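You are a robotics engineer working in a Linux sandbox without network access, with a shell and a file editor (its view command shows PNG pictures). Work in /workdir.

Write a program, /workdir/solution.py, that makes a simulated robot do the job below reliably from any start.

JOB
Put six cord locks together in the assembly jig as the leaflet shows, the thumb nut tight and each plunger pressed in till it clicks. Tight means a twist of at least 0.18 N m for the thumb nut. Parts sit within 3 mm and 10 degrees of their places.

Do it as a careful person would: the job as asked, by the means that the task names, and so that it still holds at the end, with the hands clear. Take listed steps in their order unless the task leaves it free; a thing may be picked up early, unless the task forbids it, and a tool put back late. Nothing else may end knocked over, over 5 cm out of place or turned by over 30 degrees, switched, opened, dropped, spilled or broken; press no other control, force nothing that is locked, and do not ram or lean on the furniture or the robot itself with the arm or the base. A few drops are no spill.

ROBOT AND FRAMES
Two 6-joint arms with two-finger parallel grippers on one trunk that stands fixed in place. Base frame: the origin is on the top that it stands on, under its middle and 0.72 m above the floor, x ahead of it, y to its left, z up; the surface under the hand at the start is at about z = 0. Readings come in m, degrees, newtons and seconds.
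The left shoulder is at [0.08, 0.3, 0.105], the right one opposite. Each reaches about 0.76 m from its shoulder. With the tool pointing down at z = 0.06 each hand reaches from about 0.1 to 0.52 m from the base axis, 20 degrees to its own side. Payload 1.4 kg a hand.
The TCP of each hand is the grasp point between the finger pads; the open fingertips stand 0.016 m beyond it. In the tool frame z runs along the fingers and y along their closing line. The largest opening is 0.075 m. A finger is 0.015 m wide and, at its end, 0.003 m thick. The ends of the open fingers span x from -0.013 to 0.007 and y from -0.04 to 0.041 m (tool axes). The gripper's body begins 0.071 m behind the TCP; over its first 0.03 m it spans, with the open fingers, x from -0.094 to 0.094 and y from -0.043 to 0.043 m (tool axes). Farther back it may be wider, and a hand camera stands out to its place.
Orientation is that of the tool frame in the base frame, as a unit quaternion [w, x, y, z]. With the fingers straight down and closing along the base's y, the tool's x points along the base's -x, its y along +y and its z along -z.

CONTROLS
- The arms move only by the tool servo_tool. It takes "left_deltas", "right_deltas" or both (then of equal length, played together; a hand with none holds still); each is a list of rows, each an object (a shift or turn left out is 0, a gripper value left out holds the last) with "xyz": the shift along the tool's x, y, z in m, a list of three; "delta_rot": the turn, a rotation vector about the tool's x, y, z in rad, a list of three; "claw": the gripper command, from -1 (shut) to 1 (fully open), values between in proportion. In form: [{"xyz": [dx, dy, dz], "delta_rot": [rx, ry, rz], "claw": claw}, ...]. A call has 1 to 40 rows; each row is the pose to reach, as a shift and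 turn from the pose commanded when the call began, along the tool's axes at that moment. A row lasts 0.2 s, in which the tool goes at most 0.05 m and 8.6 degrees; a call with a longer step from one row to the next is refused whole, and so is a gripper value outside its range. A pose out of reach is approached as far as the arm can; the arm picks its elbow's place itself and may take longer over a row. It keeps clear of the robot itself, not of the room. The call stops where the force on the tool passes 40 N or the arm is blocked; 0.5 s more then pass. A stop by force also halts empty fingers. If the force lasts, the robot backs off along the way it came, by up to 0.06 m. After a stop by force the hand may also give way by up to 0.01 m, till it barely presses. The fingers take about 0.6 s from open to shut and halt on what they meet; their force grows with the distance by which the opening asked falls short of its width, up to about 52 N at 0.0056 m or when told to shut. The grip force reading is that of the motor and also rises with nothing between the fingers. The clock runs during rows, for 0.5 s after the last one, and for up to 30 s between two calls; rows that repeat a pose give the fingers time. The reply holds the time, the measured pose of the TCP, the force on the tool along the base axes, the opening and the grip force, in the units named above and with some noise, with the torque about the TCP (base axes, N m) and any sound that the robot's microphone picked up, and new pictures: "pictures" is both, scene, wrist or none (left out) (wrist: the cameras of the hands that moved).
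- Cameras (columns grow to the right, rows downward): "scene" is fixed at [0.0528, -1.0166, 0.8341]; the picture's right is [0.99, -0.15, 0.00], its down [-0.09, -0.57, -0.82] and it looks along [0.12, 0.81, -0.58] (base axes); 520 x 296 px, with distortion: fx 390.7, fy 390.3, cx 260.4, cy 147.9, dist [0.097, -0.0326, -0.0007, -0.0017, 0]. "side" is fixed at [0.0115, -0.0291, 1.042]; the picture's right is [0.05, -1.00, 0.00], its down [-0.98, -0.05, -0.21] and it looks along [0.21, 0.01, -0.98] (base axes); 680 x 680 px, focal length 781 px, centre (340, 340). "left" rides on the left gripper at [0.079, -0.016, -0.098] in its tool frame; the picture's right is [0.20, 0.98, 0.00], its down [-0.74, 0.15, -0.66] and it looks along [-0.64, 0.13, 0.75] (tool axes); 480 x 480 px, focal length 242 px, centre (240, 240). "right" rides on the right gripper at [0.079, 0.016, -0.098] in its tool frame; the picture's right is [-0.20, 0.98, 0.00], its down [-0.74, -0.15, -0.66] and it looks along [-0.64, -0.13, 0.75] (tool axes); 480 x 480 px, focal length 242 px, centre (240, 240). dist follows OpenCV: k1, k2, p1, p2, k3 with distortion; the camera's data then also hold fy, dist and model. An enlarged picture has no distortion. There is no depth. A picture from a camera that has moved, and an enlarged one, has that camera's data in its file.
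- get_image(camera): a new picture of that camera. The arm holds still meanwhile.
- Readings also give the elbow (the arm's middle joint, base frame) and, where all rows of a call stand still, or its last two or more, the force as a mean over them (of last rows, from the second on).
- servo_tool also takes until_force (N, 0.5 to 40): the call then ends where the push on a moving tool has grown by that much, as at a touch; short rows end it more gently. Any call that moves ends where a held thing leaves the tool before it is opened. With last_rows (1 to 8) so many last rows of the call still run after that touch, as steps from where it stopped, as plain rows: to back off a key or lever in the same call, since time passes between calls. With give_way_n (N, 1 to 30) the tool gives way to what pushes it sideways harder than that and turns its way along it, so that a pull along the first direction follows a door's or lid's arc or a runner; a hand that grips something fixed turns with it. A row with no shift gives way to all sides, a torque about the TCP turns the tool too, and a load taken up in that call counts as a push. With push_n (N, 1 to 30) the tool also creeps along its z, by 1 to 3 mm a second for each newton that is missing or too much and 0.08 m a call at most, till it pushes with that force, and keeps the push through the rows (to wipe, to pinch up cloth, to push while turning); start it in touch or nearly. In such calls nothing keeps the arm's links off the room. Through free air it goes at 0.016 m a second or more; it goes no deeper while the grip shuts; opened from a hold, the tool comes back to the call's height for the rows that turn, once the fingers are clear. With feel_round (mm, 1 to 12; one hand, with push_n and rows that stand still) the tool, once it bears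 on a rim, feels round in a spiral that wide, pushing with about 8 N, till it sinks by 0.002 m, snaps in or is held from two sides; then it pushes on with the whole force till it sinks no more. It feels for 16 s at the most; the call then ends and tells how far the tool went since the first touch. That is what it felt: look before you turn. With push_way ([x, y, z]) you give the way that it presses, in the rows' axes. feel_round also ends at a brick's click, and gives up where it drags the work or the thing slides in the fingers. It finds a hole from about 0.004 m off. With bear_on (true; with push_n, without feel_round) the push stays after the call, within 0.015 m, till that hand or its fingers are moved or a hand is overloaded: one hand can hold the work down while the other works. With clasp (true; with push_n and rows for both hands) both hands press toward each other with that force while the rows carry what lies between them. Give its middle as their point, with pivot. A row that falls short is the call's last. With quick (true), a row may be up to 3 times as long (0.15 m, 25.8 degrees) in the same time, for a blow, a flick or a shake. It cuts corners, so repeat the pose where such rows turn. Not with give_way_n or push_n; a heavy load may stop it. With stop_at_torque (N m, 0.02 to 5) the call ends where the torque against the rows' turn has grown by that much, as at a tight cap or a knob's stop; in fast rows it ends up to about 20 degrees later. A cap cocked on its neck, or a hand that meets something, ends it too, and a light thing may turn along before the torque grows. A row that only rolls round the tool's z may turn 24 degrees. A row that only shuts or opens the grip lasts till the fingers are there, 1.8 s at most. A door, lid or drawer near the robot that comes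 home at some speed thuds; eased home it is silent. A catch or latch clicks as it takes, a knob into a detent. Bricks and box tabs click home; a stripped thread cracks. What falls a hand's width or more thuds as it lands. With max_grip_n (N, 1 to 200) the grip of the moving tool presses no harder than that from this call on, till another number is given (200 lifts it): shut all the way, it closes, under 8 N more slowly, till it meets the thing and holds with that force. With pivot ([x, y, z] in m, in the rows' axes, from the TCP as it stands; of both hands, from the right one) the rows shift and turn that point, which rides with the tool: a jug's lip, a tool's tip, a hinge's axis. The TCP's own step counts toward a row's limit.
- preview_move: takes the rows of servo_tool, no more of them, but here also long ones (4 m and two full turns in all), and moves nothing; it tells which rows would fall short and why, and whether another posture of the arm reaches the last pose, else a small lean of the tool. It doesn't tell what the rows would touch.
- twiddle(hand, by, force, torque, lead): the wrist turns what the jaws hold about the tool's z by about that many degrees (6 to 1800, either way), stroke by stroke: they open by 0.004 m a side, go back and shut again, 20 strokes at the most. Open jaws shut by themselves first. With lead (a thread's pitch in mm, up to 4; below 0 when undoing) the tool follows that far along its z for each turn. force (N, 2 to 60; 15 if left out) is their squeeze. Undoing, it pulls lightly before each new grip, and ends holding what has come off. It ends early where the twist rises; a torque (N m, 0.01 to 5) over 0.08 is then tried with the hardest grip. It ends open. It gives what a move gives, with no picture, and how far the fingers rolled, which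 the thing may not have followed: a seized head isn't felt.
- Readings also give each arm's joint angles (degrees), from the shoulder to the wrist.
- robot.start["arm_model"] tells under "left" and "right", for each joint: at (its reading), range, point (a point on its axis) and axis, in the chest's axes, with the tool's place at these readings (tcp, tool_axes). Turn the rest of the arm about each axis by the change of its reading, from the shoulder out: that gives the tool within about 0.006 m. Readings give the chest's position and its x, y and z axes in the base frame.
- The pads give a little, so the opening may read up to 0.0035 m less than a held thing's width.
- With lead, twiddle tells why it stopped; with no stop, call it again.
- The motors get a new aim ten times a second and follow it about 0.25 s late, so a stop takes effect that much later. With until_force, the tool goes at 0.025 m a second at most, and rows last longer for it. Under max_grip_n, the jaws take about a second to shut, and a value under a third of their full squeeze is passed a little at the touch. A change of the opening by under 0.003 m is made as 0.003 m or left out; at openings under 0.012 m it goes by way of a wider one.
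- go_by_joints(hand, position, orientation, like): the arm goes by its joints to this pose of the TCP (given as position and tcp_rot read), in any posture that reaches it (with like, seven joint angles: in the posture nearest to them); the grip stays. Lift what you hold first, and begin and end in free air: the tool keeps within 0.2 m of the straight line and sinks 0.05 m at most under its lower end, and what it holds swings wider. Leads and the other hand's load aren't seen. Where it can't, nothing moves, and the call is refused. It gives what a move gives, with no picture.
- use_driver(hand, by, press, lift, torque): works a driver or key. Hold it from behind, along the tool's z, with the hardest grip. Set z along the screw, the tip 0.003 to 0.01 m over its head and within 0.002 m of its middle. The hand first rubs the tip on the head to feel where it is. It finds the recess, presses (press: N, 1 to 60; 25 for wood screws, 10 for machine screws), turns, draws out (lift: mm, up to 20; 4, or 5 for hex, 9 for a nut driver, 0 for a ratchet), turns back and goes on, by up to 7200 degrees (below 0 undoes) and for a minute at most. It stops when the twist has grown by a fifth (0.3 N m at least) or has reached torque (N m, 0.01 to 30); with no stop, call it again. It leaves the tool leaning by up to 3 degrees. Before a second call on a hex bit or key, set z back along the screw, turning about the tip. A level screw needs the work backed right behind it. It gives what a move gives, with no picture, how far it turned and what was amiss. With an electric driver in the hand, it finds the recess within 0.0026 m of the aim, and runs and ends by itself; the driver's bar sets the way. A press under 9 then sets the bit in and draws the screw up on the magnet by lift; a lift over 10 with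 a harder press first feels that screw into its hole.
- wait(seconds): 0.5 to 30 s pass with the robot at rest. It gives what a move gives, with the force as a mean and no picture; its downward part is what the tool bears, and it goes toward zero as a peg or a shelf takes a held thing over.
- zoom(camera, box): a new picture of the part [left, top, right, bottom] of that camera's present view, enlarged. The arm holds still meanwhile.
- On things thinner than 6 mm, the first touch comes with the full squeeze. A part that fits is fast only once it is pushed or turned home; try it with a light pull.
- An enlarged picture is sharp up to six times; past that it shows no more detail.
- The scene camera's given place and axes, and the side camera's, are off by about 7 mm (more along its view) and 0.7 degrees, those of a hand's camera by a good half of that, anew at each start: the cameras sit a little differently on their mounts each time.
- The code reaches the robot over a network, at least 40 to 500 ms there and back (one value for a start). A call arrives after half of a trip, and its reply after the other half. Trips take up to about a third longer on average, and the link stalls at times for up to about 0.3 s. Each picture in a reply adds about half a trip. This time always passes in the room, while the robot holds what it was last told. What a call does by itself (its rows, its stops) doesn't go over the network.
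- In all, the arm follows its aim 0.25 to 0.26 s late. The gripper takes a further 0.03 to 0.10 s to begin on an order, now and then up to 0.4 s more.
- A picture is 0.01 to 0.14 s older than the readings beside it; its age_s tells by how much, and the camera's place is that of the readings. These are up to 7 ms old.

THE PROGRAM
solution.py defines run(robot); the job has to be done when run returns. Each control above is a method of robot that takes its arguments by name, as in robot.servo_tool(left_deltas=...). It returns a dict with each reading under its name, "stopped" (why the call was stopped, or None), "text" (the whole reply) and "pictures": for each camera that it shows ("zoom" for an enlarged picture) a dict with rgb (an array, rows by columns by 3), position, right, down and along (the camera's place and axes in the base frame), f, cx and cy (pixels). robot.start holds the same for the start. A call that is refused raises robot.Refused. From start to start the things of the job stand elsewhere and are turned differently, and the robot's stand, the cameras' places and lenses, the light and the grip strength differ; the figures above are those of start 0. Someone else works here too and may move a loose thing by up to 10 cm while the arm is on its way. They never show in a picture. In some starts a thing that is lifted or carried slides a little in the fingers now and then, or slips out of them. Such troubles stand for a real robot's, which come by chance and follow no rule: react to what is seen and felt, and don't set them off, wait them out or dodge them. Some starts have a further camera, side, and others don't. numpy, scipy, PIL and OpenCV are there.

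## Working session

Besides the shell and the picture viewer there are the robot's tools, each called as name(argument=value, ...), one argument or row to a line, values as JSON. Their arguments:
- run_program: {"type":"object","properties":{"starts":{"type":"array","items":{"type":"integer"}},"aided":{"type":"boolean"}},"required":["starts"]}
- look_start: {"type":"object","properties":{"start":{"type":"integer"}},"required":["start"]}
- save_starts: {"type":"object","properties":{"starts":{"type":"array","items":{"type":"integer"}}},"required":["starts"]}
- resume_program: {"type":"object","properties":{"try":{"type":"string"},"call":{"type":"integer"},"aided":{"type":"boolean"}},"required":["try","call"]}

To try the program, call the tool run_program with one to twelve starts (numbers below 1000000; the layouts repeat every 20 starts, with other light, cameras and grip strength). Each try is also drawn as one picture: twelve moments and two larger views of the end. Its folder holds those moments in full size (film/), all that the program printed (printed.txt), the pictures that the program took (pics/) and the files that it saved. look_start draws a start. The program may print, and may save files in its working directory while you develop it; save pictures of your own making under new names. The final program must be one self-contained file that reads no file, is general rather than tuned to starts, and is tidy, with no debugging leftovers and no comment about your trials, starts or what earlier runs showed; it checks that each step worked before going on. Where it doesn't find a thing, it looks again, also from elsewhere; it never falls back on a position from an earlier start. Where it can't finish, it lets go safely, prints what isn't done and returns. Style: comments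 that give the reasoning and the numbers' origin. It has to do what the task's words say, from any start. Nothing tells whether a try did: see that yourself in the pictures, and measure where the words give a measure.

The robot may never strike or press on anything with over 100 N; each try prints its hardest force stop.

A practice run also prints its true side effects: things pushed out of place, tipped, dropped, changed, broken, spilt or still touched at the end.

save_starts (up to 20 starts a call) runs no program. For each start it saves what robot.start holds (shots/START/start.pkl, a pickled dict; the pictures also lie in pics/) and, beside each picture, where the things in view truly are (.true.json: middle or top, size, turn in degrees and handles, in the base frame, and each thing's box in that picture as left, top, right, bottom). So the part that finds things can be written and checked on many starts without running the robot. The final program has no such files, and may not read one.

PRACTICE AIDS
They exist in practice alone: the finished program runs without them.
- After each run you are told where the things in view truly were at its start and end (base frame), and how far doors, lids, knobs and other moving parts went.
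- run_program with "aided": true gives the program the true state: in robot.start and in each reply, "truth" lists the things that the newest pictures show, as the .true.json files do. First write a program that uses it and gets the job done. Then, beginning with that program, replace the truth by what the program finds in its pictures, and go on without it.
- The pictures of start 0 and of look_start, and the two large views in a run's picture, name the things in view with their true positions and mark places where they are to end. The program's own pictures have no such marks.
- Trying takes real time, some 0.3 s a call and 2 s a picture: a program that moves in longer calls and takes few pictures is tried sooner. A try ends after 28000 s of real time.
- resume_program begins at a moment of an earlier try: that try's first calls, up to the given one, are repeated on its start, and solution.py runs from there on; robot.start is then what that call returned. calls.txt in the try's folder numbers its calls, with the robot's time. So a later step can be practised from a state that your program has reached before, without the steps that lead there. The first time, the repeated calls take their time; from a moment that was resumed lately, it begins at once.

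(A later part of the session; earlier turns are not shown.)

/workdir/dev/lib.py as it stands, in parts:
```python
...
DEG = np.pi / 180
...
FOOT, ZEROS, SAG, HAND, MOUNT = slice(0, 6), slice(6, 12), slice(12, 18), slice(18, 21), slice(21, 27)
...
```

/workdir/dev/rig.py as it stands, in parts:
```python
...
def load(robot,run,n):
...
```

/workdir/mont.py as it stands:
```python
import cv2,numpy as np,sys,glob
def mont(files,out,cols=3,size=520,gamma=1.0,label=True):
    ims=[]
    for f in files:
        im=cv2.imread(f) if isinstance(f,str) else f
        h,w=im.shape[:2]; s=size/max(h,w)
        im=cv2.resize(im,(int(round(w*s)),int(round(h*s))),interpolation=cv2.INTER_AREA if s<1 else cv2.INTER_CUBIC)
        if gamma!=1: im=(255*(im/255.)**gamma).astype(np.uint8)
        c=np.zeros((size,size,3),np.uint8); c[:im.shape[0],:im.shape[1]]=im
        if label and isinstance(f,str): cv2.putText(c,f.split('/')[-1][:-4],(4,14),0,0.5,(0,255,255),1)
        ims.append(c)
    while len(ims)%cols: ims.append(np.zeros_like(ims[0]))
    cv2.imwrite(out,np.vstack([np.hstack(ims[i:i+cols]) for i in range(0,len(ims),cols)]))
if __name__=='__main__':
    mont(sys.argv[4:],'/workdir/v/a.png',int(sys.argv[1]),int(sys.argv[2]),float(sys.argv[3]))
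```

```bash
cd /workdir && ./lg 042_start228 44 520 "lag\|line"
```

```text
62 fixtures 0 [0.28 0.52 0.41]
62 sides 0.08 [564 96 66 429 263 133 45 144 304 60 127 220]
64 inspect [246. -178. 0.] 0.00 ('plunger', ([247.81, -174.33, 6.05]), (84.0), np.float64(0.77))
66 inspect [187. -149. 0.] 0.00 ('ball', ([187.36, -148.4 , 10.2 ]), (0.0), np.float64(0.91))
67 inspect [202. -84. 0.] 0.00 ('plunger', ([202.05, -87.63, 6.05]), (83.0), np.float64(0.82))
69 inspect [151. -89. 0.] 0.00 ('spring', ([151.82, -87.81, 5. ]), (0.0), 0.7)
71 inspect [110. -142. 0.] 0.00 ('thumb nut', ([110.79, -143.59, 8. ]), (0.0), np.float64(0.55))
73 inspect [325. -110. 0.] 0.00 ('ball', ([326.08, -111.31, 10.2 ]), (0.0), np.float64(0.71))
75 inspect [447. -63. 0.] 0.00 ('plunger', ([445.39, -67.28, 6.05]), (84.0), np.float64(0.8))
77 inspect [461. -5. 0.] 0.00 ('plunger', ([456.83, -4.15, 6.05]), (84.0), np.float64(0.75))
78 inspect [501. -36. 0.] 0.00 ('spring', ([499.64, -33.52, 5. ]), (0.0), 0.7)
80 inspect [497. -189. 0.] 0.00 ('spring', ([496.79, -189.55, 5. ]), (0.0), 0.7)
82 inspect [485. 29. 0.] 0.00 ('spring', ([484.03, 31.04, 5. ]), (0.0), 0.7)
83 inspect [385. 24. 0.] 0.00 ('spring', ([383.77, 25.43, 5. ]), (0.0), 0.7)
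85 inspect [315. 82. 0.] 0.00 ('ball', ([312.88, 81.28, 10.2 ]), (0.0), np.float64(0.75))
91 inspect [312. 193. 0.] 0.00 ('plunger', ([308.47, 192.01, 6.05]), (84.0), np.float64(0.72))
93 inspect [301. 264. 0.] 0.00 ('ball', ([301.67, 263.64, 10.2 ]), (0.0), np.float64(0.88))
97 inspect [366. 284. 0.] 0.00 ('ball', ([365.79, 284.22, 10.2 ]), (0.0), np.float64(0.87))
99 inspect [501. 140. 0.] 0.00 ('ball', ([500.56, 136.3 , 10.2 ]), (0.0), np.float64(0.89))
102 inspect [244. 42. 0.] 0.00 ('spring', ([242.45, 40.46, 5. ]), (0.0), 0.7)
103 inspect [196. 32. 0.] 0.00 ('plunger', ([192.4 , 27. , 6.05]), (84.0), np.float64(0.96))
103 move ball [314.45 81.24 10.2 ] 11.36 left True [-0. 0. 1.]
106 track 0.76 0.74 [0.49 -0.95 0.02]
110 track 0.71 0.69 [0.3 0.37 0.03]
110 down [-0.39 -0.08 -0.68]
115 hold 20.00 0.87 [0.67 0.08 0.06] [-0.57 0.76 0.38]
128 hold 20.00 0.80 [-0.11 0.11 -0.01] [-0.63 -0.81 -1.2 ]
128 at [-0.12 -1.02 -1.16] 1.50
133 measure 0.83 [0.24 -0.16 1.37] [-0.79 -0.93 0.38]
133 move ball [301.67 263.64 10.2 ] 3.26 left True [-0. 0. 1.]
136 track 0.91 0.99 [-0.25 0.31 0.02]
139 track 0.88 0.98 [0.37 -0.29 -0.03]
139 down [-0.63 0.37 0.25]
144 hold 17.50 0.95 [-0.37 0.3 -0.03] [-0.55 0.69 -0.83]
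151 hold 17.50 0.89 [-0.19 -0.05 -0.01] [0.35 -0.95 0.52]
151 at [-0.17 0.15 -1.01] 3.70
156 measure 0.86 [0.03 0.07 -0.49] [-0.69 0.57 -4.27]
156 move ball [365.79 284.22 10.2 ] 3.48 left True [-0. 0. 1.]
158 track 0.85 0.93 [0.7 0.07 0.03]
163 track 0.79 0.85 [0.04 -0.83 0.05]
163 down [0.11 1.05 -0.49]
167 hold 17.50 0.96 [0.7 0.15 0.06] [0.12 0.38 -0.85]
176 hold 17.50 0.96 [-0.17 -0.04 -0.01] [0.01 -1. 0.54]
176 at [0.23 -0.65 -0.21] 7.90
181 measure 0.81 [0.15 -0.19 1.42] [-1.26 0.07 -1.38]
181 move ball [326.08 -111.31 10.2 ] 4.49 right True [0. -0. 1.]
184 track 0.86 0.87 [-0.95 1.87 0.09]
186 track 0.87 0.86 [-0.18 -0.07 -0.01]
190 track 0.86 0.87 [0.35 -0.53 -0.02]
190 down [-0.59 0.82 -0.03]
209 rolled [329.7 -112.54 11.52] 2.78 None
209 inspect [321.53 -112.67 10.45] 0.00 ('ball', ([329.71, -112.54, 11.73]), (2.0), np.float64(0.58))
209 TROUBLE the fingers don't have the ball
209 move ball [329.71 -112.54 11.73] 4.64 right True [-0.04 0.03 1. ]
211 track 0.83 0.63 [0.55 0.69 0.04]
214 track 0.84 0.54 [0.8 -1.39 -0.08]
216 track 0.83 0.53 [0.56 -0.29 -0.01]
216 down [-0.56 0.59 0.33]
221 inspect [331.17 -113.44 11.38] 0.00 ('ball', ([330.59, -111.56, 10.2 ]), (0.0), np.float64(0.7))
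221 TROUBLE the fingers don't have the ball
221 move ball [187.36 -148.4 10.2 ] 3.12 right True [0. -0. 1.]
224 track 0.85 0.99 [0.66 -1.3 0.09]
227 track 0.83 0.94 [-0.18 0.25 -0.02]
227 down [-0.24 -0.75 0.11]
235 measure 0.12 [3.08 -2.04 -7.58] [0.55 4.59 -0.02]
239 measure 0.06 [0.59 1.2 4.86] [-2.14 8.88 -2.28]
244 measure 0.14 [2.17 1.33 -6.38] [-4.01 6.4 8.8 ]
247 inspect [186.72 -149.83 28.02] 0.00 ('ball', ([184.13, -150.95, 10.2 ]), (0.0), np.float64(0.96))
247 TROUBLE something is in the way of the right hand
247 move ball [184.13 -150.95 10.2 ] 3.76 right True [0. 0. 1.]
250 track 0.90 0.93 [0.84 0.33 -0.01]
252 track 0.90 0.92 [0.13 -0.09 -0.01]
255 track 0.80 0.93 [-0.08 0.46 0.03]
255 down [0.1 -0.56 -0.31]
262 measure 0.17 [2.09 -1.59 -6.85] [13.07 14.88 2.75]
266 measure 0.05 [-0. 1.99 1.41] [4.95 -0.68 2.76]
271 measure 0.07 [1.35 1.43 -2.14] [-6.35 -22.95 22.79]
274 inspect [185.14 -150.45 29.26] 0.00 ('ball', ([185.54, -149.49, 10.2 ]), (0.0), np.float64(0.91))
274 TROUBLE something is in the way of the right hand
274 move ball [500.56 136.3 10.2 ] 9.43 left True [0. -0. 1.]
279 track 0.80 0.85 [-1.35 0.64 -0.18]
281 track 0.78 0.84 [0. 0.36 0. ]
283 track 0.78 0.86 [0.75 0.62 0.11]
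285 track 0.78 0.86 [-0.01 1.46 -0. ]
289 track 0.70 0.69 [-0.45 -0.14 -0.08]
289 down [0.79 0.56 -0.18]
293 hold 17.30 0.97 [-0.87 0.04 0.17] [0.47 0.47 0.98]
300 hold 17.50 0.44 [0.35 -0.08 -0.07] [0.84 2.5 -1.42]
300 at [0.2 1.72 -0.36] 6.90
305 measure 0.93 [-0.17 -0.11 0.61] [-0.52 0.48 -0.39]
305 move ball [329.56 -111.53 10.2 ] 6.07 right True [0. 0. 1.]
308 track 0.85 0.83 [1.71 0.33 0.05]
310 track 0.86 0.83 [-0.1 0.02 -0. ]
313 track 0.85 0.85 [-0.01 0.15 0.01]
313 down [-0.3 0.14 -0.3 ]
320 measure 0.03 [1.82 -0.11 2.34] [-18.61 9.58 -17.92]
324 measure 0.05 [0.57 1.79 5.36] [-4.24 4.48 -0.59]
329 measure 0.01 [1.03 1.33 -1.14] [-3.9 -13.36 21.11]
345 rolled [329.74 -92.91 11.05] 98.12 None
345 inspect [331.4 -111.14 29.81] 0.00 ('ball', ([329.73, -92.71, 11.03]), (98.0), np.float64(0.68))
345 TROUBLE something is in the way of the right hand
345 move ball [329.35 -92.7 11.03] 13.28 right False [-0.96 -0.24 -0.14]
347 track 0.75 0.69 [0.29 1.42 0.01]
350 track 0.68 0.70 [0.63 -1.31 0.09]
352 track 0.66 0.71 [0.15 -0.04 0.02]
352 down [0.16 -0.77 -0.74]
371 rolled [330.8 -93.66 11.71] 98.20 None
371 inspect [330.58 -91.94 14.64] 0.00 ('ball', ([330.78, -93.46, 11.68]), (98.0), np.float64(0.79))
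371 TROUBLE the fingers don't have the ball
371 move ball [185.54 -149.49 10.2 ] 3.30 right True [0. 0. 1.]
373 track 0.85 0.99 [1.4 -0.85 0.1 ]
375 track 0.87 0.96 [0.44 -0. 0.02]
379 track 0.83 0.95 [-0.19 -0.08 -0. ]
379 down [-0.13 -0.03 -0.07]
436 rolled [208.7 -171.15 12.66] 36.18 None
436 inspect [209. -171. 0.] 0.00 ('ball', ([208.78, -171.24, 12.83]), (36.0), np.float64(0.65))
436 TROUBLE the fingers don't have the ball
436 move ball [208.78 -171.24 12.83] 9.15 right True [-0.54 -0.25 0.81]
439 track 0.79 0.67 [0.06 -1.19 -0.12]
441 track 0.79 0.64 [0.9 0.05 -0.06]
446 track 0.71 0.69 [-0.2 0.06 0.02]
446 down [-0.13 -0.1 -0.39]
467 rolled [208.27 -159.74 11.36] 35.41 None
467 inspect [210.01 -172.34 12.58] 0.00 ('ball', ([208.37, -159.68, 11.52]), (35.0), np.float64(0.8))
467 TROUBLE the fingers don't have the ball
467 move ball [208.37 -159.68 11.52] 9.99 right True [0.34 -0.47 0.82]
470 track 0.83 0.91 [0.82 0.36 0.02]
475 track 0.83 0.94 [-0.39 0.82 0.08]
475 down [0.33 -0.69 -0.72]
495 rolled [195.06 -160.93 11.85] 42.11 None
495 inspect [209.02 -159.58 11.61] 0.00 ('ball', ([194.95, -160.86, 12. ]), (42.0), np.float64(0.92))
495 TROUBLE the fingers don't have the ball
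495 move ball [194.95 -160.86 12. ] 13.13 right True [0.31 0.59 0.74]
499 track 0.57 0.84 [0.04 1.36 0.03]
502 track 0.65 0.80 [0.1 -0.51 -0.01]
507 track 0.79 0.94 [0.58 -0.09 0.04]
507 down [-0.61 -0.01 0.21]
514 inspect [195.63 -160.79 11.56] 0.00 ('ball', ([203.23, -164.32, 10.2 ]), (0.0), np.float64(0.84))
514 TROUBLE the fingers don't have the ball
514 move ball [329.54 -93.42 11.68] 13.45 right False [-0.98 -0.16 -0.14]
```

```bash
cd /workdir && ./lg 042_start228 0 62; ls runs/042_start228/v | sed -n 1,80p | tr '\n' ' '; cat dev/vv.py; sed -n '186,196p;226,232p' runs/042_start228/replies.txt | cut -c1-700
```

```text
62 fixtures 0 [0.28 0.52 0.41]
62 sides 0.08 [564 96 66 429 263 133 45 144 304 60 127 220]
Traceback (most recent call last):
 File "solution.py", line 13, in run
 try: lib.run(B.robot if ARGS else Spy(robot))
 ~~~~~~~^^^^^^^^^^^^^^^^^^^^^^^^^^^^^^^^^
 File "/workdir/dev/lib.py", line 2351, in run
 job.do()
 ~~~~~~^^
 File "/workdir/dev/lib.py", line 2058, in do
 self.step()
 ~~~~~~~~~^^
 File "/workdir/dev/lib.py", line 2076, in step
 self.bring(shape)
 ~~~~~~~~~~^^^^^^^
 File "/workdir/dev/lib.py", line 2148, in bring
 hand.pick()
 ~~~~~~~~~^^
 File "/workdir/dev/lib.py", line 1876, in pick
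 self.bench.travel(arm, arm.joints_for(raised(part.place @ grip, HOVER)), self.opening(part.place @ grip))
 ~~~~~~~~~~~~~~~~~^^^^^^^^^^^^^^^^^^^^^^^^^^^^^^^^^^^^^^^^^^^^^^^^^^^^^^^^^^^^^^^^^^^^^^^^^^^^^^^^^^^^^^^^
 File "/workdir/dev/lib.py", line 1661, in travel
 arm.follow(plan_way(self.scene, self.scene.solids(without), arm, joints, arm.gap, load), gap)
 ~~~~~~~~~~^^^^^^^^^^^^^^^^^^^^^^^^^^^^^^^^^^^^^^^^^^^^^^^^^^^^^^^^^^^^^^^^^^^^^^^^^^^^^^^^^^^
 File "/workdir/dev/lib.py", line 350, in follow
 self.send(piece, **(dict(options, gap=gap) if piece is pieces[-1] else {}))
 ~~~~~~~~~^^^^^^^^^^^^^^^^^^^^^^^^^^^^^^^^^^^^^^^^^^^^^^^^^^^^^^^^^^^^^^^^^^
 File "/workdir/dev/lib.py", line 323, in send
 self.servo(rows, **options)
 ~~~~~~~~~~^^^^^^^^^^^^^^^^^
 File "/workdir/dev/lib.py", line 314, in servo
 self.note(self.robot.servo_tool(**{self.hand + '_deltas': rows}, **options))
 ~~~~~~~~~~~~~~~~~~~~~^^^^^^^^^^^^^^^^^^^^^^^^^^^^^^^^^^^^^^^^^^^^
 File "/workdir/dev/rig.py", line 10, in f
 if time.time()-T0>CAP[0]: raise SystemError('time cap')
 ^^^^^^^^^^^^^^^^^^^^^^^^^^^^^
SystemError: time cap
0064_inspect.jpg 0064_inspect.pkl 0066_inspect.jpg 0066_inspect.pkl 0067_inspect.jpg 0067_inspect.pkl 0069_inspect.jpg 0069_inspect.pkl 0071_inspect.jpg 0071_inspect.pkl 0073_inspect.jpg 0073_inspect.pkl 0075_inspect.jpg 0075_inspect.pkl 0077_inspect.jpg 0077_inspect.pkl 0078_inspect.jpg 0078_inspect.pkl 0080_inspect.jpg 0080_inspect.pkl 0082_inspect.jpg 0082_inspect.pkl 0083_inspect.jpg 0083_inspect.pkl 0085_inspect.jpg 0085_inspect.pkl 0086_inspect.jpg 0086_inspect.pkl 0089_inspect.jpg 0089_inspect.pkl 0090_inspect.jpg 0090_inspect.pkl 0091_inspect.jpg 0091_inspect.pkl 0093_inspect.jpg 0093_inspect.pkl 0095_inspect.jpg 0095_inspect.pkl 0096_inspect.jpg 0096_inspect.pkl 0097_inspect.jpg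 0097_inspect.pkl 0099_inspect.jpg 0099_inspect.pkl 0100_inspect.jpg 0100_inspect.pkl 0102_inspect.jpg 0102_inspect.pkl 0103_inspect.jpg 0103_inspect.pkl 0106_track.jpg 0106_track.pkl 0110_track.jpg 0110_track.pkl 0115_hold.jpg 0115_hold.pkl 0128_hold.jpg 0128_hold.pkl 0133_measure.jpg 0133_measure.pkl 0136_track.jpg 0136_track.pkl 0139_track.jpg 0139_track.pkl 0144_hold.jpg 0144_hold.pkl 0151_hold.jpg 0151_hold.pkl 0156_measure.jpg 0156_measure.pkl 0158_track.jpg 0158_track.pkl 0163_track.jpg 0163_track.pkl 0167_hold.jpg 0167_hold.pkl 0176_hold.jpg 0176_hold.pkl 0181_measure.jpg 0181_measure.pkl from d import *
import sys
run=sys.argv[1];ims=[]
for n in sys.argv[2].split(','):
    for f in sorted(glob.glob(f'/workdir/runs/{run}/v/{n if "*" in n else "%04d_*"%int(n)}.jpg')): ims.append(cv2.imread(f)[...,::-1])
show(ims,int(sys.argv[3]) if len(sys.argv)>3 else 4,int(sys.argv[4]) if len(sys.argv)>4 else 360,.8)
186 zoom {'camera': 'right', 'box': [207, 150, 287, 230]} || 6.00 times; it has an f, cx and cy of its own
187 servo_tool {'right_deltas': (3, {'xyz': [0.0010097648423558212, 0.0005604125153423354, 0.016050733445094872], 'delta_rot': [-0.0022257913984271576, 0.00636795876649727, 0.01882758218390979]})} || clock: 300.0 | left_position: [0.2662, 0.3301, 0.1952] | left_tcp_rot: [0.174, -0.068, 0.982, 0.015] | left_contact_force: [0.7, -1.2, 1.8] | left_wrist_torque: [0.05, 0.01, -0.04] | left_finger_gap: 0.0365 | left_gripper_force: 0.0 | left_joint angles: [-7.9, -20.1, 0.0, 104.7, 75.4, 90.4, -0.1] | left_elbow: [-0.0099, 0.2901, 0.353] | right_position: [0.3196, -0.1039, 0.0373] | right_tcp_rot: [0.005, -0.6, 0.799, 0.019] | right_contact_force: [1.1, 1.8, 1.6] | right_wrist_torque: [-0.01, 0.02,
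188 servo_tool {'right_deltas': (1, {'xyz': [-9.900559815014276e-05, -0.0005045550934853224, 0.002247822500343151], 'delta_rot': [-0.0004928011764166857, 0.000636962449792252, -6.744511740143382e-05]})} || clock: 300.9 | left_position: [0.2662, 0.3301, 0.1952] | left_tcp_rot: [0.174, -0.068, 0.982, 0.015] | left_contact_force: [0.4, -1.4, 1.8] | left_wrist_torque: [0.06, -0.01, 0.01] | left_finger_gap: 0.0365 | left_gripper_force: 0.1 | left_joint angles: [-7.9, -20.1, 0.0, 104.7, 75.4, 90.4, -0.1] | left_elbow: [-0.0099, 0.2901, 0.353] | right_position: [0.3201, -0.1036, 0.0359] | right_tcp_rot: [0.005, -0.6, 0.8, 0.019] | right_contact_force: [0.7, 0.1, 1.8] | right_wrist_torque: [-0.01, 0
189 servo_tool {'right_deltas': (1, {'xyz': [0.0001785550025065845, -1.3330198841430274e-05, 0.00042016955796530197], 'delta_rot': [-0.0003537948572389546, 0.0004488556198514433, -0.0006279404673546887]})} || clock: 301.8 | left_position: [0.2662, 0.3301, 0.1952] | left_tcp_rot: [0.174, -0.068, 0.982, 0.015] | left_contact_force: [1.6, -1.3, 2.6] | left_wrist_torque: [0.0, -0.04, -0.01] | left_finger_gap: 0.0365 | left_gripper_force: 0.1 | left_joint angles: [-7.9, -20.1, 0.0, 104.7, 75.4, 90.4, -0.1] | left_elbow: [-0.0099, 0.2901, 0.353] | right_position: [0.3199, -0.1035, 0.035] | right_tcp_rot: [0.002, -0.6, 0.799, 0.018] | right_contact_force: [-2.8, -2.5, -0.7] | right_wrist_torque: [0
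190 zoom {'camera': 'right', 'box': [207, 167, 287, 247]} || 6.00 times; it has an f, cx and cy of its own
191 servo_tool {'right_deltas': (1, {'claw': -1.0}), 'max_grip_n': 20} || clock: 304.9 | left_position: [0.2664, 0.3304, 0.1952] | left_tcp_rot: [0.173, -0.069, 0.982, 0.016] | left_contact_force: [-0.9, -0.8, -1.3] | left_mean force: [1.38, -0.78, 1.42] | left_wrist_torque: [0.04, 0.04, 0.05] | left_finger_gap: 0.0365 | left_gripper_force: 0.1 | left_joint angles: [-8.1, -20.1, 0.0, 104.6, 75.4, 90.4, -0.1] | left_elbow: [-0.0099, 0.2901, 0.353] | right_position: [0.3172, -0.1062, 0.0352] | right_tcp_rot: [-0.007, -0.599, 0.801, 0.017] | right_contact_force: [-1.2, -0.3, -0.5] | right_mean force: [0.22, -0.15, 1.14] | right_wrist_torque: [-0.04, 0.02, 0.01] | right_finger_gap: 0.0 | right_g
192 servo_tool {'right_deltas': (1, {'claw': np.float64(-0.2533333333333333)}), 'max_grip_n': 200} || clock: 306.0 | left_position: [0.2664, 0.3304, 0.1952] | left_tcp_rot: [0.173, -0.069, 0.982, 0.016] | left_contact_force: [-1.6, -0.8, -1.0] | left_mean force: [-0.64, -1.24, -1.79] | left_wrist_torque: [0.05, -0.01, 0.04] | left_finger_gap: 0.0365 | left_gripper_force: 0.1 | left_joint angles: [-8.1, -20.1, 0.0, 104.6, 75.4, 90.4, -0.1] | left_elbow: [-0.0099, 0.2901, 0.353] | right_position: [0.317, -0.1065, 0.0352] | right_tcp_rot: [-0.006, -0.599, 0.801, 0.017] | right_contact_force: [1.6, 1.5, 0.6] | right_mean force: [1.96, 1.64, 0.14] | right_wrist_torque: [-0.05, 0.02, -0.02] | righ
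193 servo_tool {'right_deltas': (2, {'xyz': [0.0031284585110552144, 0.0023268293620982376, -0.022192780159897913], 'delta_rot': [-0.008056156979241188, 0.014177035736762586, 0.004292491310329734]})} || clock: 307.1 | left_position: [0.2664, 0.3304, 0.1952] | left_tcp_rot: [0.173, -0.069, 0.982, 0.016] | left_contact_force: [-1.8, -1.9, -0.5] | left_wrist_torque: [0.01, -0.01, 0.0] | left_finger_gap: 0.0365 | left_gripper_force: 0.0 | left_joint angles: [-8.1, -20.1, 0.0, 104.6, 75.4, 90.4, -0.1] | left_elbow: [-0.0099, 0.2901, 0.353] | right_position: [0.3152, -0.1081, 0.0564] | right_tcp_rot: [-0.011, -0.599, 0.801, 0.017] | right_contact_force: [-0.5, 0.1, -3.6] | right_wrist_torque: [0.03
194 servo_tool {'right_deltas': (6, {'xyz': [-0.04636340944305221, 0.004644764310922966, -0.021670647330748666], 'delta_rot': [0.01470498849585594, -0.026106739421322123, -0.14999465860784703], 'claw': 1.0})} || clock: 309.5 | left_position: [0.2664, 0.3304, 0.1952] | left_tcp_rot: [0.173, -0.069, 0.982, 0.016] | left_contact_force: [-0.5, 0.3, -0.7] | left_wrist_torque: [0.04, 0.0, -0.01] | left_finger_gap: 0.0365 | left_gripper_force: 0.0 | left_joint angles: [-8.1, -20.1, 0.0, 104.6, 75.4, 90.4, -0.1] | left_elbow: [-0.0099, 0.2901, 0.353] | right_position: [0.3251, -0.0632, 0.0801] | right_tcp_rot: [0.004, -0.654, 0.756, 0.019] | right_contact_force: [-1.9, -2.2, -0.7] | right_wrist_torq
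195 zoom {'camera': 'right', 'box': [192, 62, 277, 147]} || 5.65 times; it has an f, cx and cy of its own
196 zoom {'camera': 'right', 'box': [181, 72, 264, 155]} || 5.78 times; it has an f, cx and cy of its own
226 servo_tool {'right_deltas': (1, {'xyz': [-7.980491765980701e-05, -0.00070969592779403, 0.003053627585044957], 'delta_rot': [0.0028309292226812387, -0.0013283471947906265, -0.009678087201884192]})} || clock: 375.8 | left_position: [0.266, 0.3275, 0.1958] | left_tcp_rot: [0.176, -0.07, 0.982, 0.013] | left_contact_force: [0.6, 0.0, 1.1] | left_wrist_torque: [0.01, -0.02, -0.05] | left_finger_gap: 0.075 | left_gripper_force: 0.0 | left_joint angles: [-7.4, -20.4, 0.0, 104.8, 75.3, 90.4, 0.7] | left_elbow: [-0.012, 0.291, 0.3521] | right_position: [0.179, -0.1395, 0.037] | right_tcp_rot: [-0.013, 0.375, 0.927, 0.011] | right_contact_force: [-3.4, -2.6, -0.2] | right_wrist_torque: [-0.05, 0.0
227 zoom {'camera': 'right', 'box': [208, 167, 288, 247]} || 6.00 times; it has an f, cx and cy of its own
228 servo_tool {'right_deltas': (1, {'claw': -1.0}), 'max_grip_n': 20} || clock: 377.9 | left_position: [0.266, 0.3275, 0.1958] | left_tcp_rot: [0.176, -0.07, 0.982, 0.013] | left_contact_force: [1.2, -0.4, 1.5] | left_mean force: [1.29, -0.56, 1.34] | left_wrist_torque: [-0.02, -0.05, -0.01] | left_finger_gap: 0.075 | left_gripper_force: 0.0 | left_joint angles: [-7.4, -20.4, 0.0, 104.8, 75.3, 90.4, 0.7] | left_elbow: [-0.012, 0.291, 0.3521] | right_position: [0.1792, -0.1398, 0.0368] | right_tcp_rot: [-0.013, 0.375, 0.927, 0.009] | right_contact_force: [0.2, 0.5, 1.3] | right_mean force: [-0.29, 0.03, 0.14] | right_wrist_torque: [-0.05, -0.03, -0.01] | right_finger_gap: 0.0145 | right_grip
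229 servo_tool {'right_deltas': (2, {'xyz': [0.0001528131990347852, 0.000452748065659847, -0.021748514624886126], 'delta_rot': [0.003852624458424598, -0.001499585219750615, 5.714164822711212e-05]})} || clock: 378.9 | left_position: [0.266, 0.3275, 0.1958] | left_tcp_rot: [0.176, -0.07, 0.982, 0.013] | left_contact_force: [1.3, -0.5, 1.9] | left_wrist_torque: [-0.03, 0.01, -0.05] | left_finger_gap: 0.075 | left_gripper_force: 0.0 | left_joint angles: [-7.4, -20.4, 0.0, 104.8, 75.3, 90.4, 0.7] | left_elbow: [-0.012, 0.291, 0.3521] | right_position: [0.1787, -0.1392, 0.0547] | right_tcp_rot: [-0.013, 0.375, 0.927, 0.008] | right_contact_force: [-0.2, -0.6, -2.9] | right_wrist_torque: [0.01, -0.
230 servo_tool {'right_deltas': (1, {'claw': np.float64(-0.19999999999999996)}), 'max_grip_n': 200} || clock: 380.0 | left_position: [0.2661, 0.3273, 0.1958] | left_tcp_rot: [0.177, -0.07, 0.982, 0.013] | left_contact_force: [-0.1, -0.7, 0.3] | left_mean force: [-0.07, -0.35, -0.2] | left_wrist_torque: [0.0, 0.03, -0.03] | left_finger_gap: 0.075 | left_gripper_force: 0.1 | left_joint angles: [-7.4, -20.4, 0.0, 104.8, 75.3, 90.3, 0.6] | left_elbow: [-0.012, 0.291, 0.3521] | right_position: [0.179, -0.1393, 0.0551] | right_tcp_rot: [-0.012, 0.375, 0.927, 0.01] | right_contact_force: [1.0, 1.5, -0.2] | right_mean force: [1.29, 1.38, 0.45] | right_wrist_torque: [0.01, 0.02, 0.0] | right_finger_g
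231 servo_tool {'right_deltas': (2, {'xyz': [0.0001917056348351167, 0.0005292859015360989, -0.022361274667838237], 'delta_rot': [-0.004290146202029411, -0.0003519567059190449, -6.242950543239411e-05]})} || clock: 381.1 | left_position: [0.2661, 0.3274, 0.1959] | left_tcp_rot: [0.177, -0.07, 0.982, 0.013] | left_contact_force: [0.9, -1.2, -0.8] | left_wrist_torque: [0.04, 0.03, 0.03] | left_finger_gap: 0.075 | left_gripper_force: 0.0 | left_joint angles: [-7.4, -20.4, 0.0, 104.8, 75.3, 90.3, 0.6] | left_elbow: [-0.012, 0.291, 0.3521] | right_position: [0.179, -0.1398, 0.0763] | right_tcp_rot: [-0.012, 0.375, 0.927, 0.009] | right_contact_force: [-3.0, -0.6, -2.1] | right_wrist_torque: [0.04, 
232 servo_tool {'right_deltas': (11, {'xyz': [-0.010456446776151939, 0.02860547098891476, -0.004515509980856692], 'delta_rot': [-0.004613061161327085, 0.004250804692573421, -1.234857994826949]})} || clock: 384.0 | left_position: [0.2661, 0.3274, 0.1958] | left_tcp_rot: [0.177, -0.07, 0.982, 0.013] | left_contact_force: [0.9, 0.0, 0.0] | left_wrist_torque: [0.02, 0.02, 0.03] | left_finger_gap: 0.075 | left_gripper_force: 0.0 | left_joint angles: [-7.4, -20.4, 0.0, 104.8, 75.3, 90.3, 0.6] | left_elbow: [-0.012, 0.291, 0.3521] | right_position: [0.2069, -0.127, 0.0814] | right_tcp_rot: [-0.005, -0.228, 0.973, 0.018] | right_contact_force: [-3.2, -3.8, -1.6] | right_wrist_torque: [-0.03, -0.06, 
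```

```bash
cd /workdir && cat src/e_view.py src/f_calib.py
```

```text
# ---------------------------------------------------------------------------------------------
# Pictures
# ---------------------------------------------------------------------------------------------

BENCH_TINT = np.array([-.24, -.13])     # log(red / green), log(blue / green) of the green mat


def smooth(image, sigma):
    return cv2.GaussianBlur(image.astype(np.float32), (0, 0), sigma)


def ramp(values, none, full):
    return np.clip((values - none) / (full - none), 0, 1)


def disc(radius):
    return cv2.getStructuringElement(cv2.MORPH_ELLIPSE, (2 * int(radius) + 1,) * 2)


def sample(image, pixels, border=cv2.BORDER_CONSTANT):
    """The image's values at any array of (column, row); zero outside it."""
    count = pixels.size // 2
    table = np.zeros((count // 512 + 1, 512, 2), np.float32)    # remap wants a small picture
    table.reshape(-1, 2)[:count] = np.clip(pixels.reshape(-1, 2), -9, 9000)
    values = cv2.remap(np.asarray(image, np.float32), table, None, cv2.INTER_LINEAR, borderMode=border)
    return values.reshape((-1,) + image.shape[2:])[:count].reshape(pixels.shape[:-1] + image.shape[2:])


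def steepest_rise(image, pixels, normals, reach):
    """Along each normal, within reach: how far off the image rises fastest, and how fast."""
    offsets = np.arange(-reach - 2.5, reach + 2.6, .5)
    profiles = sample(image, pixels[:, None] + normals[:, None] * offsets[:, None])
    slopes = 2 * gaussian_filter1d(profiles, 1.5, order=1, axis=1)[:, 4:-4]
    best = slopes[:, 1:-1].argmax(1) + 1
    before, peak, after = (slopes[np.arange(len(best)), best + k] for k in (-1, 0, 1))
    summit = np.clip(.25 * (before - after) / np.minimum(before - 2 * peak + after, -1e-9), -.5, .5)
    return offsets[4 + best] + summit, peak * (peak >= np.maximum(before, after))


def solve(misfits, start, expected, spread, rounds=3):
    """Least squares with a prior. Misfits come in units of their noise; large ones count less."""
    steps = np.diag(spread) * 1e-3
    misfit = misfits(start)
    slopes = np.array([misfits(start + step) - misfit for step in steps]).T / 1e-3
    change = np.zeros(len(start))
    for _ in range(rounds):
        weighted = slopes.T / (1 + (misfit + slopes @ change) ** 2 / 4)
        change = -np.linalg.solve(weighted @ slopes + np.eye(len(start)),
                                  weighted @ misfit + (start - expected) / spread)
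    return start + change * spread


class View:
    """A picture of a hand camera, with the posture in which it was taken."""

    def __init__(self, arm, picture):
        self.arm, self.gap = arm, arm.gap
        self.rgb = np.ascontiguousarray(picture['rgb'], np.uint8)
        self.focal, self.centre = picture['f'], np.array([picture['cx'], picture['cy']]) - .5
        axes = Rotation.from_matrix(np.c_[picture['right'], picture['down'], picture['along']])
        given = pose(axes.as_matrix(), np.array(picture['position']) * 1000)
        self.joints = backward(inverse(arm.foot) @ given @ inverse(arm.given_mount))
        self.place()

    def place(self, yaw_play=0):
        self.tool = self.arm.tool_at(self.joints + np.r_[yaw_play, np.zeros(5)])
        self.camera = self.tool @ self.arm.mount()

    def pixels(self, points):
        seen = (points - origin(self.camera)) @ self.camera[:3, :3]
        return self.focal * seen[..., :2] / np.maximum(seen[..., 2:], 5) + self.centre

    def scale(self, points):
        """Pixels per mm at these points."""
        return self.focal / np.maximum((points - origin(self.camera)) @ self.camera[:3, 2], 5)

    def normals(self, points, tangents):
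        """In the picture: to the right of the way along an edge, outward for anticlockwise rims."""
        along = unit(self.pixels(points + tangents * .1) - self.pixels(points))
        return np.stack([-along[..., 1], along[..., 0]], -1)

    def open_part(self, margin):
        """1 where the picture shows the room, 0 within so many mm of the camera's own hand."""
        mask = np.zeros(self.rgb.shape[:2], np.uint8)
        mask[3:-3, 3:-3] = 1
        balls = np.vstack([fingers(self.gap), palm() + [0, 0, 0, 2]])
        centres = carry(self.tool, balls[:, :3])
        sight = unit(centres - origin(self.camera))
        across = unit(np.cross(sight, self.camera[:3, 0]))
        angles = np.arange(12)[:, None, None] * 30 * DEG
        rims = np.cos(angles) * across + np.sin(angles) * np.cross(sight, across)
        for outline in self.pixels(centres + rims * (balls[:, 3:] + margin)).swapaxes(0, 1):
            cv2.fillConvexPoly(mask, outline.round().astype(np.int32), 0)
        return mask

    def tints(self, sigma=.7):
        """Redness, blueness and brightness, all as logarithms and relative to the bench mat."""
        logs = np.log(smooth(self.rgb, sigma) + np.float32([3.9, 5, 4.4]))   # black counts as mat
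        tints = np.dstack([logs[..., ::2] - logs[..., 1:2], logs[..., 1]])
        few = tints[::4, ::4].reshape(-1, 3)
        bench = few[(abs(few[:, :2] - BENCH_TINT) < .125).all(1) & (few[:, 2] > np.log(40))]
        usual = np.median(bench, 0) if len(bench) > 200 else np.r_[BENCH_TINT, np.log(100)]
        return cv2.split(tints - usual.astype(np.float32))
# ---------------------------------------------------------------------------------------------
# Calibration: the arms' errors and the places of the jig and the two trays, solved together
# ---------------------------------------------------------------------------------------------

# Width, length and height of what is fixed to the bench, measured in pictures from all sides.
FIXTURES = {'jig': (52, 280, 16), 'ball tray': (44, 224, 9), 'plunger tray': (76, 216, 8)}
# The middle of what a hand's camera sees of the last 1.2 mm of each open finger.
TIP_MARKS = {side: np.array([5.4, side * (WIDEST / 2 + 1.4), 15.3]) for side in (1, -1)}
# The part of the bench that is mapped: all that the arms can reach.
MAP_CORNER, MAP_SIZE = np.array([-30, -560]), np.array([660, 1120])


@cache
def map_points(cell, height):
    x, y = np.meshgrid(*(np.arange(0, size, cell, np.float32) for size in MAP_SIZE))
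    return np.dstack([x + MAP_CORNER[0], y + MAP_CORNER[1], np.full_like(x, height)])


def paleness(view):
    """Near 1 on the aluminium jig and the cream trays, which are redder than the mat and bright."""
    red, blue, light = view.tints(1)
    return ramp(red, .08, .18) * ramp(red, .6, .45) * ramp(light, -.45, -.2)


def creaminess(view):
    """Tells the trays (red exceeds blue by 0.23) from the jig (by 0.09)."""
    red, blue, _ = view.tints(1)
    return ramp(red - blue, .12, .18)


def greenness(view):
    """Near 1 on the mat, in light or shade."""
    red, blue, _ = view.tints()
    return ramp(np.hypot(red, blue), .16, .08)


def blueness(view):
    """Near 1 on the keeper bar."""
    red, blue, _ = view.tints()
    return ramp(blue, .3, .45) * ramp(red, -.15, -.3)


def top_view(views, images, points):
    """The mean of the images at these points; near views count more."""
    total = weights = 1e-9
    for view, image in zip(views, images):
        pixels = view.pixels(points)
        weight = sample(view.open_part(3), pixels) * (250 / length(points - origin(view.camera))) ** 4
        total, weights = total + weight * sample(image, pixels), weights + weight
    return (total / (weights + .01)).astype(np.float32)


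def best_rectangle(thing, ground, cell, width, long):
    """Where two top views best show a rectangle with ground on every side: (score, x, y, yaw)."""
    side = int(length(MAP_SIZE) / cell)
    across, along = (2 * round(size / cell / 2 - .5) + 1 for size in (width, long))
    found = []
    for yaw in np.arange(-90, 90, 1.5) * DEG:
        frame = flat(*(MAP_SIZE / 2 / cell), yaw) @ shift([-side / 2, -side / 2, 0])
        inside, around = (cv2.warpAffine(plan, frame[:2, [0, 1, 3]], (side, side),
                                         flags=cv2.WARP_INVERSE_MAP | cv2.INTER_LINEAR)
                          for plan in (thing, ground))
        scores = cv2.blur(inside, (across, along)) ** 2
        for axis, size, strip in ((1, across, (3, along)), (0, along, (across, 3))):
            beside = .25 + .75 * cv2.blur(around, strip)
            scores *= np.sqrt(np.roll(beside, size // 2 + 2, axis) * np.roll(beside, -(size // 2) - 2, axis))
        _, score, _, at = cv2.minMaxLoc(scores)
        found.append((score, *(MAP_CORNER + cell * carry(frame, [*at, 0])[0, :2]), yaw))
    return max(found)


def top_rim(width, long, height, spacing=6):
    """Points round a block's top, with the way along the rim at each."""
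    corners = np.array([[1, -1], [1, 1], [-1, 1], [-1, -1], [1, -1]]) * [width / 2, long / 2]
    points, tangents = [], []
    for first, last in zip(corners, corners[1:]):
        along = unit(last - first)
        count = max(int(length(last - first) / spacing), 14)
        points.append(np.c_[np.linspace(first + 4 * along, last - 4 * along, count), [height] * count])
        tangents.append(np.tile(np.r_[along, 0], (count, 1)))
    return np.vstack(points), np.vstack(tangents)


def tip_direction(close_ups, side):
    """The direction (camera frame) to an open fingertip's mark. In close-ups from several postures
    the grey finger stays put, and what lies behind it is mostly the green mat."""
    view = close_ups[0]
    green = np.percentile([each.rgb @ [-1., 1, 0] for each in close_ups], 70, axis=0)
    green = window = cv2.normalize(smooth(green, 1), None, 0, 255, cv2.NORM_MINMAX, cv2.CV_8U)
    ends = view.pixels(carry(view.tool, [[6, side * 39, TIP - 5], [6, side * 39, TIP]]))
    outward = unit(ends[1] - ends[0])
    for _ in range(2):      # the second threshold is taken from right around the tip
        grey = green < cv2.threshold(window, 0, 1, cv2.THRESH_OTSU)[0]
        _, labels, stats, _ = cv2.connectedComponentsWithStats(grey.astype(np.uint8))
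        finger = np.argwhere(labels == 1 + stats[1:, cv2.CC_STAT_AREA].argmax())[:, ::-1]
        mark = finger[finger @ outward > (finger @ outward).max() - 12].mean(0)
        window = cv2.getRectSubPix(green, (60, 60), tuple(mark - 15 * outward))
    return (mark - view.centre) / view.focal


class Calibration:
    def __init__(self, arms, views, close_ups):
        self.arms, self.views = arms, views
        self.tips = {(arm, side): tip_direction(some, side) for (arm, side), some in close_ups.items()}
        self.places = None      # x, y and yaw of each fixture
        self.blooms = np.zeros(len(arms))   # how far bright things spread in each camera (pixels)

    @property
    def fixtures(self):
        return dict(zip(FIXTURES, flat(*self.places.T)))

    def find_fixtures(self, pale):
        """Rough places from top views. Each tray fits over the other in part, so they are sought
        in both orders, with the first one wiped out."""
        views, points = self.views, map_points(4, 10)
        cream = top_view(views, (image * creaminess(view) for view, image in zip(views, pale)), points)
        grey = top_view(views, pale, points) - cream
        ground = top_view(views, map(greenness, views), map_points(4, 5))

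        def find(*trays):
            found, left = {'jig': best_rectangle(grey, ground, 4, *FIXTURES['jig'][:2])}, cream.copy()
            for name in trays:
                size = np.array(FIXTURES[name][:2])
                found[name] = best_rectangle(left, 1 - cream - grey, 4, *size)
                local = carry(inverse(flat(*found[name][1:])), points)
                left[(abs(local[..., :2]) < size / 2 + 6).all(-1)] = 0
            return np.array([found[name] for name in FIXTURES])

        best = max(find('ball tray', 'plunger tray'), find('plunger tray', 'ball tray'),
                   key=lambda rows: rows[:, 0].prod())
        note('fixtures', 0, best[:, 0])
        if best[:, 0].min() < .1:
            raise Trouble("the jig or a tray isn't to be seen")
        self.places = best[:, 1:]

    def jig_slip(self):
        """How far the jig lies along itself from where it is taken to be. Its tabs can pass for
        its ends, so this goes by where the mat begins beside them."""
        long = FIXTURES['jig'][1]
        x, y = np.meshgrid(np.r_[-23:-14, 15:24], np.arange(-200, 201))
        points = carry(self.fixtures['jig'], np.dstack([x, y, 0 * x + FIXTURES['jig'][2]]))
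        slope = gaussian_filter1d(top_view(self.views, map(greenness, self.views), points).mean(1), 1, order=1)
        return (slope[long:] - slope[:-long]).argmax() + long / 2 - 200

    def match_rims(self, view, pale, reach):
        """Rows of: fixture, point on it (3), where its edge is seen (2), the edge's normal (2)."""
        rows, clear = [], view.open_part(1 + reach / 3)
        for k, (size, place) in enumerate(zip(FIXTURES.values(), self.fixtures.values())):
            local, tangents = top_rim(*size)
            points = carry(place, local)
            pixels, normals = view.pixels(points), view.normals(points, tangents @ place[:3, :3].T)
            if reach > 4:
                offsets, rise = steepest_rise(-smooth(pale, reach / 8), pixels, normals, reach)
                good = rise > .8 / (reach + 8)
            else:
                offsets, rise = steepest_rise(-view.rgb[..., 0].astype('f'), pixels, normals, reach)
                # The foot of a side wall that shows only narrowly would blur into the rim.
                wall = ((view.pixels(points * [1, 1, 0]) - pixels) * normals).sum(1)
                good = (rise > 5) & ((wall < 0) | (wall > reach + 2))
            seen = pixels + offsets[:, None] * normals
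            good &= (sample(clear, seen) == 1) & (sample(pale, seen - 3 * normals) > .5)
            good &= length(points - origin(view.camera)) < 450
            rows.append(np.c_[np.full(len(local), k), local, seen, normals][good])
        return np.vstack(rows)

    def adjust(self, matches, noise):
        """One step of the joint fit. Returns the edges' median misfit in pixels."""
        views, rows = self.views, np.vstack(matches)
        owner = np.repeat(np.arange(len(views)), [len(m) for m in matches])
        hand = np.array([self.arms.index(view.arm) for view in views])
        joints = np.array([view.joints for view in views])
        cuts = np.cumsum([len(USUAL_ERRORS)] * 2 + [self.places.size, 2])

        def misfits(unknowns):
            *errors, places, blooms, plays = np.split(unknowns, cuts)
            cameras, marks = np.zeros((len(views), 4, 4)), []
            for k, arm in enumerate(self.arms):
                mount, own = arm.mount(errors[k]), hand == k
                cameras[own] = arm.tool_at((joints + np.outer(plays, np.eye(6)[0]))[own], errors[k]) @ mount
                for side, mark in TIP_MARKS.items():
                    x, y, z = carry(inverse(mount), mark)[0]
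                    marks += list((np.array([x, y]) / z - self.tips[arm, side]) * FOCAL)
            relative = inverse(cameras)[:, None] @ flat(*places.reshape(-1, 3).T)
            relative = relative[owner, rows[:, 0].astype(int)]
            seen = np.einsum('nij,nj->ni', relative[:, :3, :3], rows[:, 1:4]) + origin(relative)
            pixels = FOCAL * seen[:, :2] / seen[:, 2:] + (PICTURE - 1) / 2
            edges = ((pixels - rows[:, 4:6]) * rows[:, 6:8]).sum(1) + blooms[hand[owner]]
            return np.r_[edges, np.tile(marks, 30)] / noise     # a close-up is worth many edges

        rest = np.r_[self.places.ravel(), self.blooms, np.zeros(len(views))]
        unknowns = solve(misfits, np.r_[self.arms[0].errors, self.arms[1].errors, rest],
                         np.r_[USUAL_ERRORS, USUAL_ERRORS, rest],
                         np.r_[ERROR_SPREAD, ERROR_SPREAD, [50, 50, .3] * len(FIXTURES), .3, .3,
                               np.full(len(views), YAW_PLAY)], rounds=5)
        self.arms[0].errors, self.arms[1].errors, places, self.blooms, plays = np.split(unknowns, cuts)
        self.places = places.reshape(-1, 3)
        for view, play in zip(views, plays):
            view.place(play)
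        return np.median(abs(misfits(unknowns))) * noise

    def fit(self):
        """Matches the fixtures' rims in all views, first loosely and then ever more tightly."""
        pale = [paleness(view) for view in self.views]
        self.find_fixtures(pale)
        for reach in (24, 16, 8, 5, 3, 2, 2):
            if reach == 5:
                self.places[0, :2] += self.fixtures['jig'][:2, 1] * self.jig_slip()
            matches = [self.match_rims(view, image, reach) for view, image in zip(self.views, pale)]
            misfit = self.adjust(matches, reach / 6)
        rows = np.vstack(matches)
        halves = np.array(list(FIXTURES.values()))[rows[:, 0].astype(int), :2] / 2
        _, per_side = np.unique(np.c_[rows[:, 0], np.trunc(rows[:, 1:3] / halves) + 1], axis=0, return_counts=True)
        note('sides', misfit, per_side)
        if misfit > .3 or (per_side >= 6).sum() < 4 * len(FIXTURES) or abs(self.jig_slip()) > 2:
            raise Trouble("the pictures don't agree on where the jig and the trays are")
        return misfit

    def locate(self, view):
        """Sets a whole picture right by the fixtures' rims in it, and returns that correction."""
        pale, camera, places = paleness(view), view.camera, flat(*self.places.T)
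        pivot, change = shift(carry(view.tool, TIP * Z)[0]), np.zeros(7)

        def correction(seven):
            return turn(Z, seven[6], origin(view.arm.foot)) @ pivot @ nudge(seven[:6]) @ inverse(pivot)

        for reach in (4, 3, 2):
            rows = self.match_rims(view, pale, reach)
            points = carry(places[rows[:, 0].astype(int)], rows[:, None, 1:4])[:, 0]

            def misfits(seven):
                view.camera = correction(seven) @ camera
                off = ((view.pixels(points) - rows[:, 4:6]) * rows[:, 6:8]).sum(1)
                return (off + self.blooms[self.arms.index(view.arm)]) / (reach / 6)

            change = solve(misfits, change, np.zeros(7), np.r_[[.2 * DEG] * 3, [.5] * 3, YAW_PLAY])
            view.camera = correction(change) @ camera
        return correction(change)
```

```bash
cd /workdir/dev && cat d.py; python3 vv.py 042_start228 '139,184,190,224,227,313,379,66' 4 360; cat > t40.py <<'E'
from d import *
import pickle,lib,sys
for r in sorted(glob.glob('/workdir/runs/'+sys.argv[1])):
    f=sorted(glob.glob(r+'/ck/*.pkl'),key=lambda s:int(s.split('/')[-1][:-4]))
    if not f: continue
    B=pickle.load(open(f[0],'rb'))
    for a in B.arms:
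        e=a.errors
        print(r[-12:],a.hand[0],'Z',(e[ZEROS]/DEG).round(1),'H',e[HAND].round(1),'M',(e[MOUNT][:3]/DEG).round(1),e[MOUNT][3:].round(1),'tips',(np.r_[B.calibration.tips[a,1],B.calibration.tips[a,-1]]*242).round(1))
E
python3 t40.py '042*'
```

```text
import sys,pickle,glob,time; sys.path[:0]=['/workdir/dev','/workdir']
import lib
from lib import *
from mont import mont
np.set_printoptions(precision=2,suppress=True,linewidth=190)
def survey(n): return pickle.load(open(sorted(glob.glob(f'/workdir/runs/*_start{n}/d.pkl'))[-1],'rb'))
def show(ims,cols=4,size=400,gamma=.8,out='a'): mont([np.ascontiguousarray(i[...,::-1]) if i.ndim==3 else cv2.cvtColor(np.clip(i,0,255).astype(np.uint8),8) for i in ims],f'/workdir/v/{out}.png',cols,size,gamma)
def draw(v,S,T,txt='',crop=300):
    im=v.rgb.copy()
    if S is None: c=(240,240)
    else:
        P,N,o=S.edges(v,T);px=v.pixels(carry(T,P));c=tuple(px.mean(0))
        for p in px: cv2.circle(im,tuple((p*16).astype(int)),14,(255,60,0),-1,16,4)
    im=cv2.getRectSubPix(im,(crop,crop),c);cv2.putText(im,txt,(3,24),0,.8,(255,255,0),2);return im
def noted(run,pat):
    out=[]
    for f in sorted(glob.glob(f'/workdir/runs/{run}*/v/{pat}*.pkl')):
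        v,n,T=pickle.load(open(f,'rb'));out.append((v,{s.name:s for s in GRIPS}.get(n),T))
    return out
def replies(run):
    import re,ast
    out={}
    for l in open(glob.glob(f'/workdir/runs/{run}*/replies.txt')[0]):
        n=int(l.split()[0]);d={'call':l.split(' || ')[0],'extra':[]}
        for f in l.split(' || ',1)[1].strip().split(' | '):
            k,_,v=f.partition(': ')
            try: d[k]=np.array(ast.literal_eval(v))
            except Exception: d['extra'].append(f)
        out[n]=d
    return out
def read(d,h):
    w,x,y,z=d[h+'_tcp_rot'];return pose(Rotation.from_quat([x,y,z,w]).as_matrix(),d[h+'_position']*1000)
SURVEYS=sorted(glob.glob('/workdir/runs/*/s.pkl'))
def cal(f):
    B,views,tips=pickle.load(open(f,'rb'));B.calibration=Calibration(B.arms,views,tips);return B,B.calibration,tips
def overlay(C,v):
    im=v.rgb.copy()
    for (n,size),P,c in zip(FIXTURES.items(),C.fixtures.values(),[(255,0,0),(0,0,255),(255,0,255)]):
        W=carry(P,top_rim(*size)[0]);W=W[v.scale(W)<20]
        for p in v.pixels(W): cv2.circle(im,tuple((np.clip(p,-99,999)*16).astype(int)),24,c,-1,16,4)
    return im
042_start220 l Z [ 0.1 -0.1  0.1  0.4 -1.8 -3.2] H [-1.  -0.2  0.6] M [ 0.1 -0.  -0.3] [-1.8 -1.  -2.1] tips [ 70.6 -17.2 -64.  -41.2]
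042_start220 r Z [-0.  -0.4 -0.2  0.3  1.6 -1.2] H [-0.9  0.3  0.5] M [-0.3 -0.4 -0.1] [ 2.  -1.1  1.8] tips [ 68.3 -45.7 -69.5 -21.7]
042_start221 l Z [-0.3  0.6  0.1  3.   3.  -1.3] H [-0.6 -0.1  1.7] M [0.3 0.2 0.1] [-3.3  0.4  2.1] tips [ 74.5 -19.9 -64.2 -44.1]
042_start221 r Z [-0.  -0.1  0.1  4.3  0.8 -2.8] H [-0.7  0.   0.9] M [-0.1  0.3  0.2] [-1.6 -1.5  4.6] tips [ 73.6 -45.3 -67.5 -20.4]
042_start223 l Z [-0.4  0.1 -0.8 -2.4  2.   2. ] H [-0.8  0.2  3. ] M [-0.2  0.1 -0.4] [-1.1  4.9  8.1] tips [ 74.2 -30.8 -71.4 -58.2]
042_start223 r Z [-0.3 -0.1  0.   1.4  1.3  0.9] H [-0.7  0.2  0.3] M [0.  0.1 0.3] [-2.8 -1.   9.5] tips [ 79.8 -47.9 -66.9 -21.4]
042_start225 l Z [-0.2 -0.1 -0.3 -1.2  1.4  1.7] H [-1.  -0.2  1.4] M [-0.1  0.   0.2] [ 1.4 -2.5  1. ] tips [ 66.3 -16.7 -72.2 -40. ]
042_start225 r Z [-0.1  0.2  0.1  0.2  0.3  0.2] H [-1.1  0.2  0. ] M [-0.2  0.1  0.2] [-2.5 -4.9 -0.4] tips [ 73.3 -38.  -62.7 -14.5]
042_start228 l Z [-0.2  0.2 -1.  -3.3 -1.7  3.4] H [-0.5  0.1  1.4] M [ 0.5 -0.2  0. ] [ 3.4 -4.5 -0.8] tips [ 62.8 -10.  -73.7 -33. ]
042_start228 r Z [-0.2  0.3 -0.9  1.  -1.7 -1.2] H [-4.8  0.4  9. ] M [-0.5  0.8 -1.4] [-5.9  3.  -3.2] tips [ 75.7 -50.2 -58.6 -30.1]
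042_start231 l Z [ 0.  -0.   1.1  3.8 -1.7  1.8] H [-1.1  0.2  0.9] M [ 0.3  0.2 -0.6] [-0.8 -1.1  0.4] tips [ 69.4 -16.3 -67.7 -41.5]
042_start231 r Z [ 0.   0.3 -0.1  3.8  1.8  0.6] H [-1.1 -0.5  1.9] M [0.  0.1 0.1] [-0.1 -2.6 -5.1] tips [ 66.1 -39.6 -65.1 -16.9]
042_start232 l Z [ 0.   0.2 -0.3 -0.4 -0.6 -2.4] H [-0.7 -0.3  0.2] M [-0.1  0.2 -0.5] [-2.9 -0.2  0.5] tips [ 72.9 -19.7 -64.1 -45. ]
042_start232 r Z [ 0.   0.3 -0.3 -1.1  1.1 -3. ] H [-1.   0.2  2.1] M [0.3 0.1 0.2] [ 4.5 -1.8  2.5] tips [ 61.4 -42.7 -76.6 -18.2]
042_start236 l Z [-0.  -0.2 -0.9 -0.4 -1.2  1.6] H [-0.8 -0.4  2.3] M [-0.4  0.2 -0.4] [ 2.3 -1.9  0.5] tips [ 63.8 -18.  -74.1 -42.7]
042_start236 r Z [-0.  -0.2 -0.4  0.3 -0.5  1.1] H [-1.   0.2 -0.1] M [-0.1 -0.2  0. ] [-4.6 -3.2 -0.9] tips [ 78.2 -40.2 -57.7 -16.9]
```

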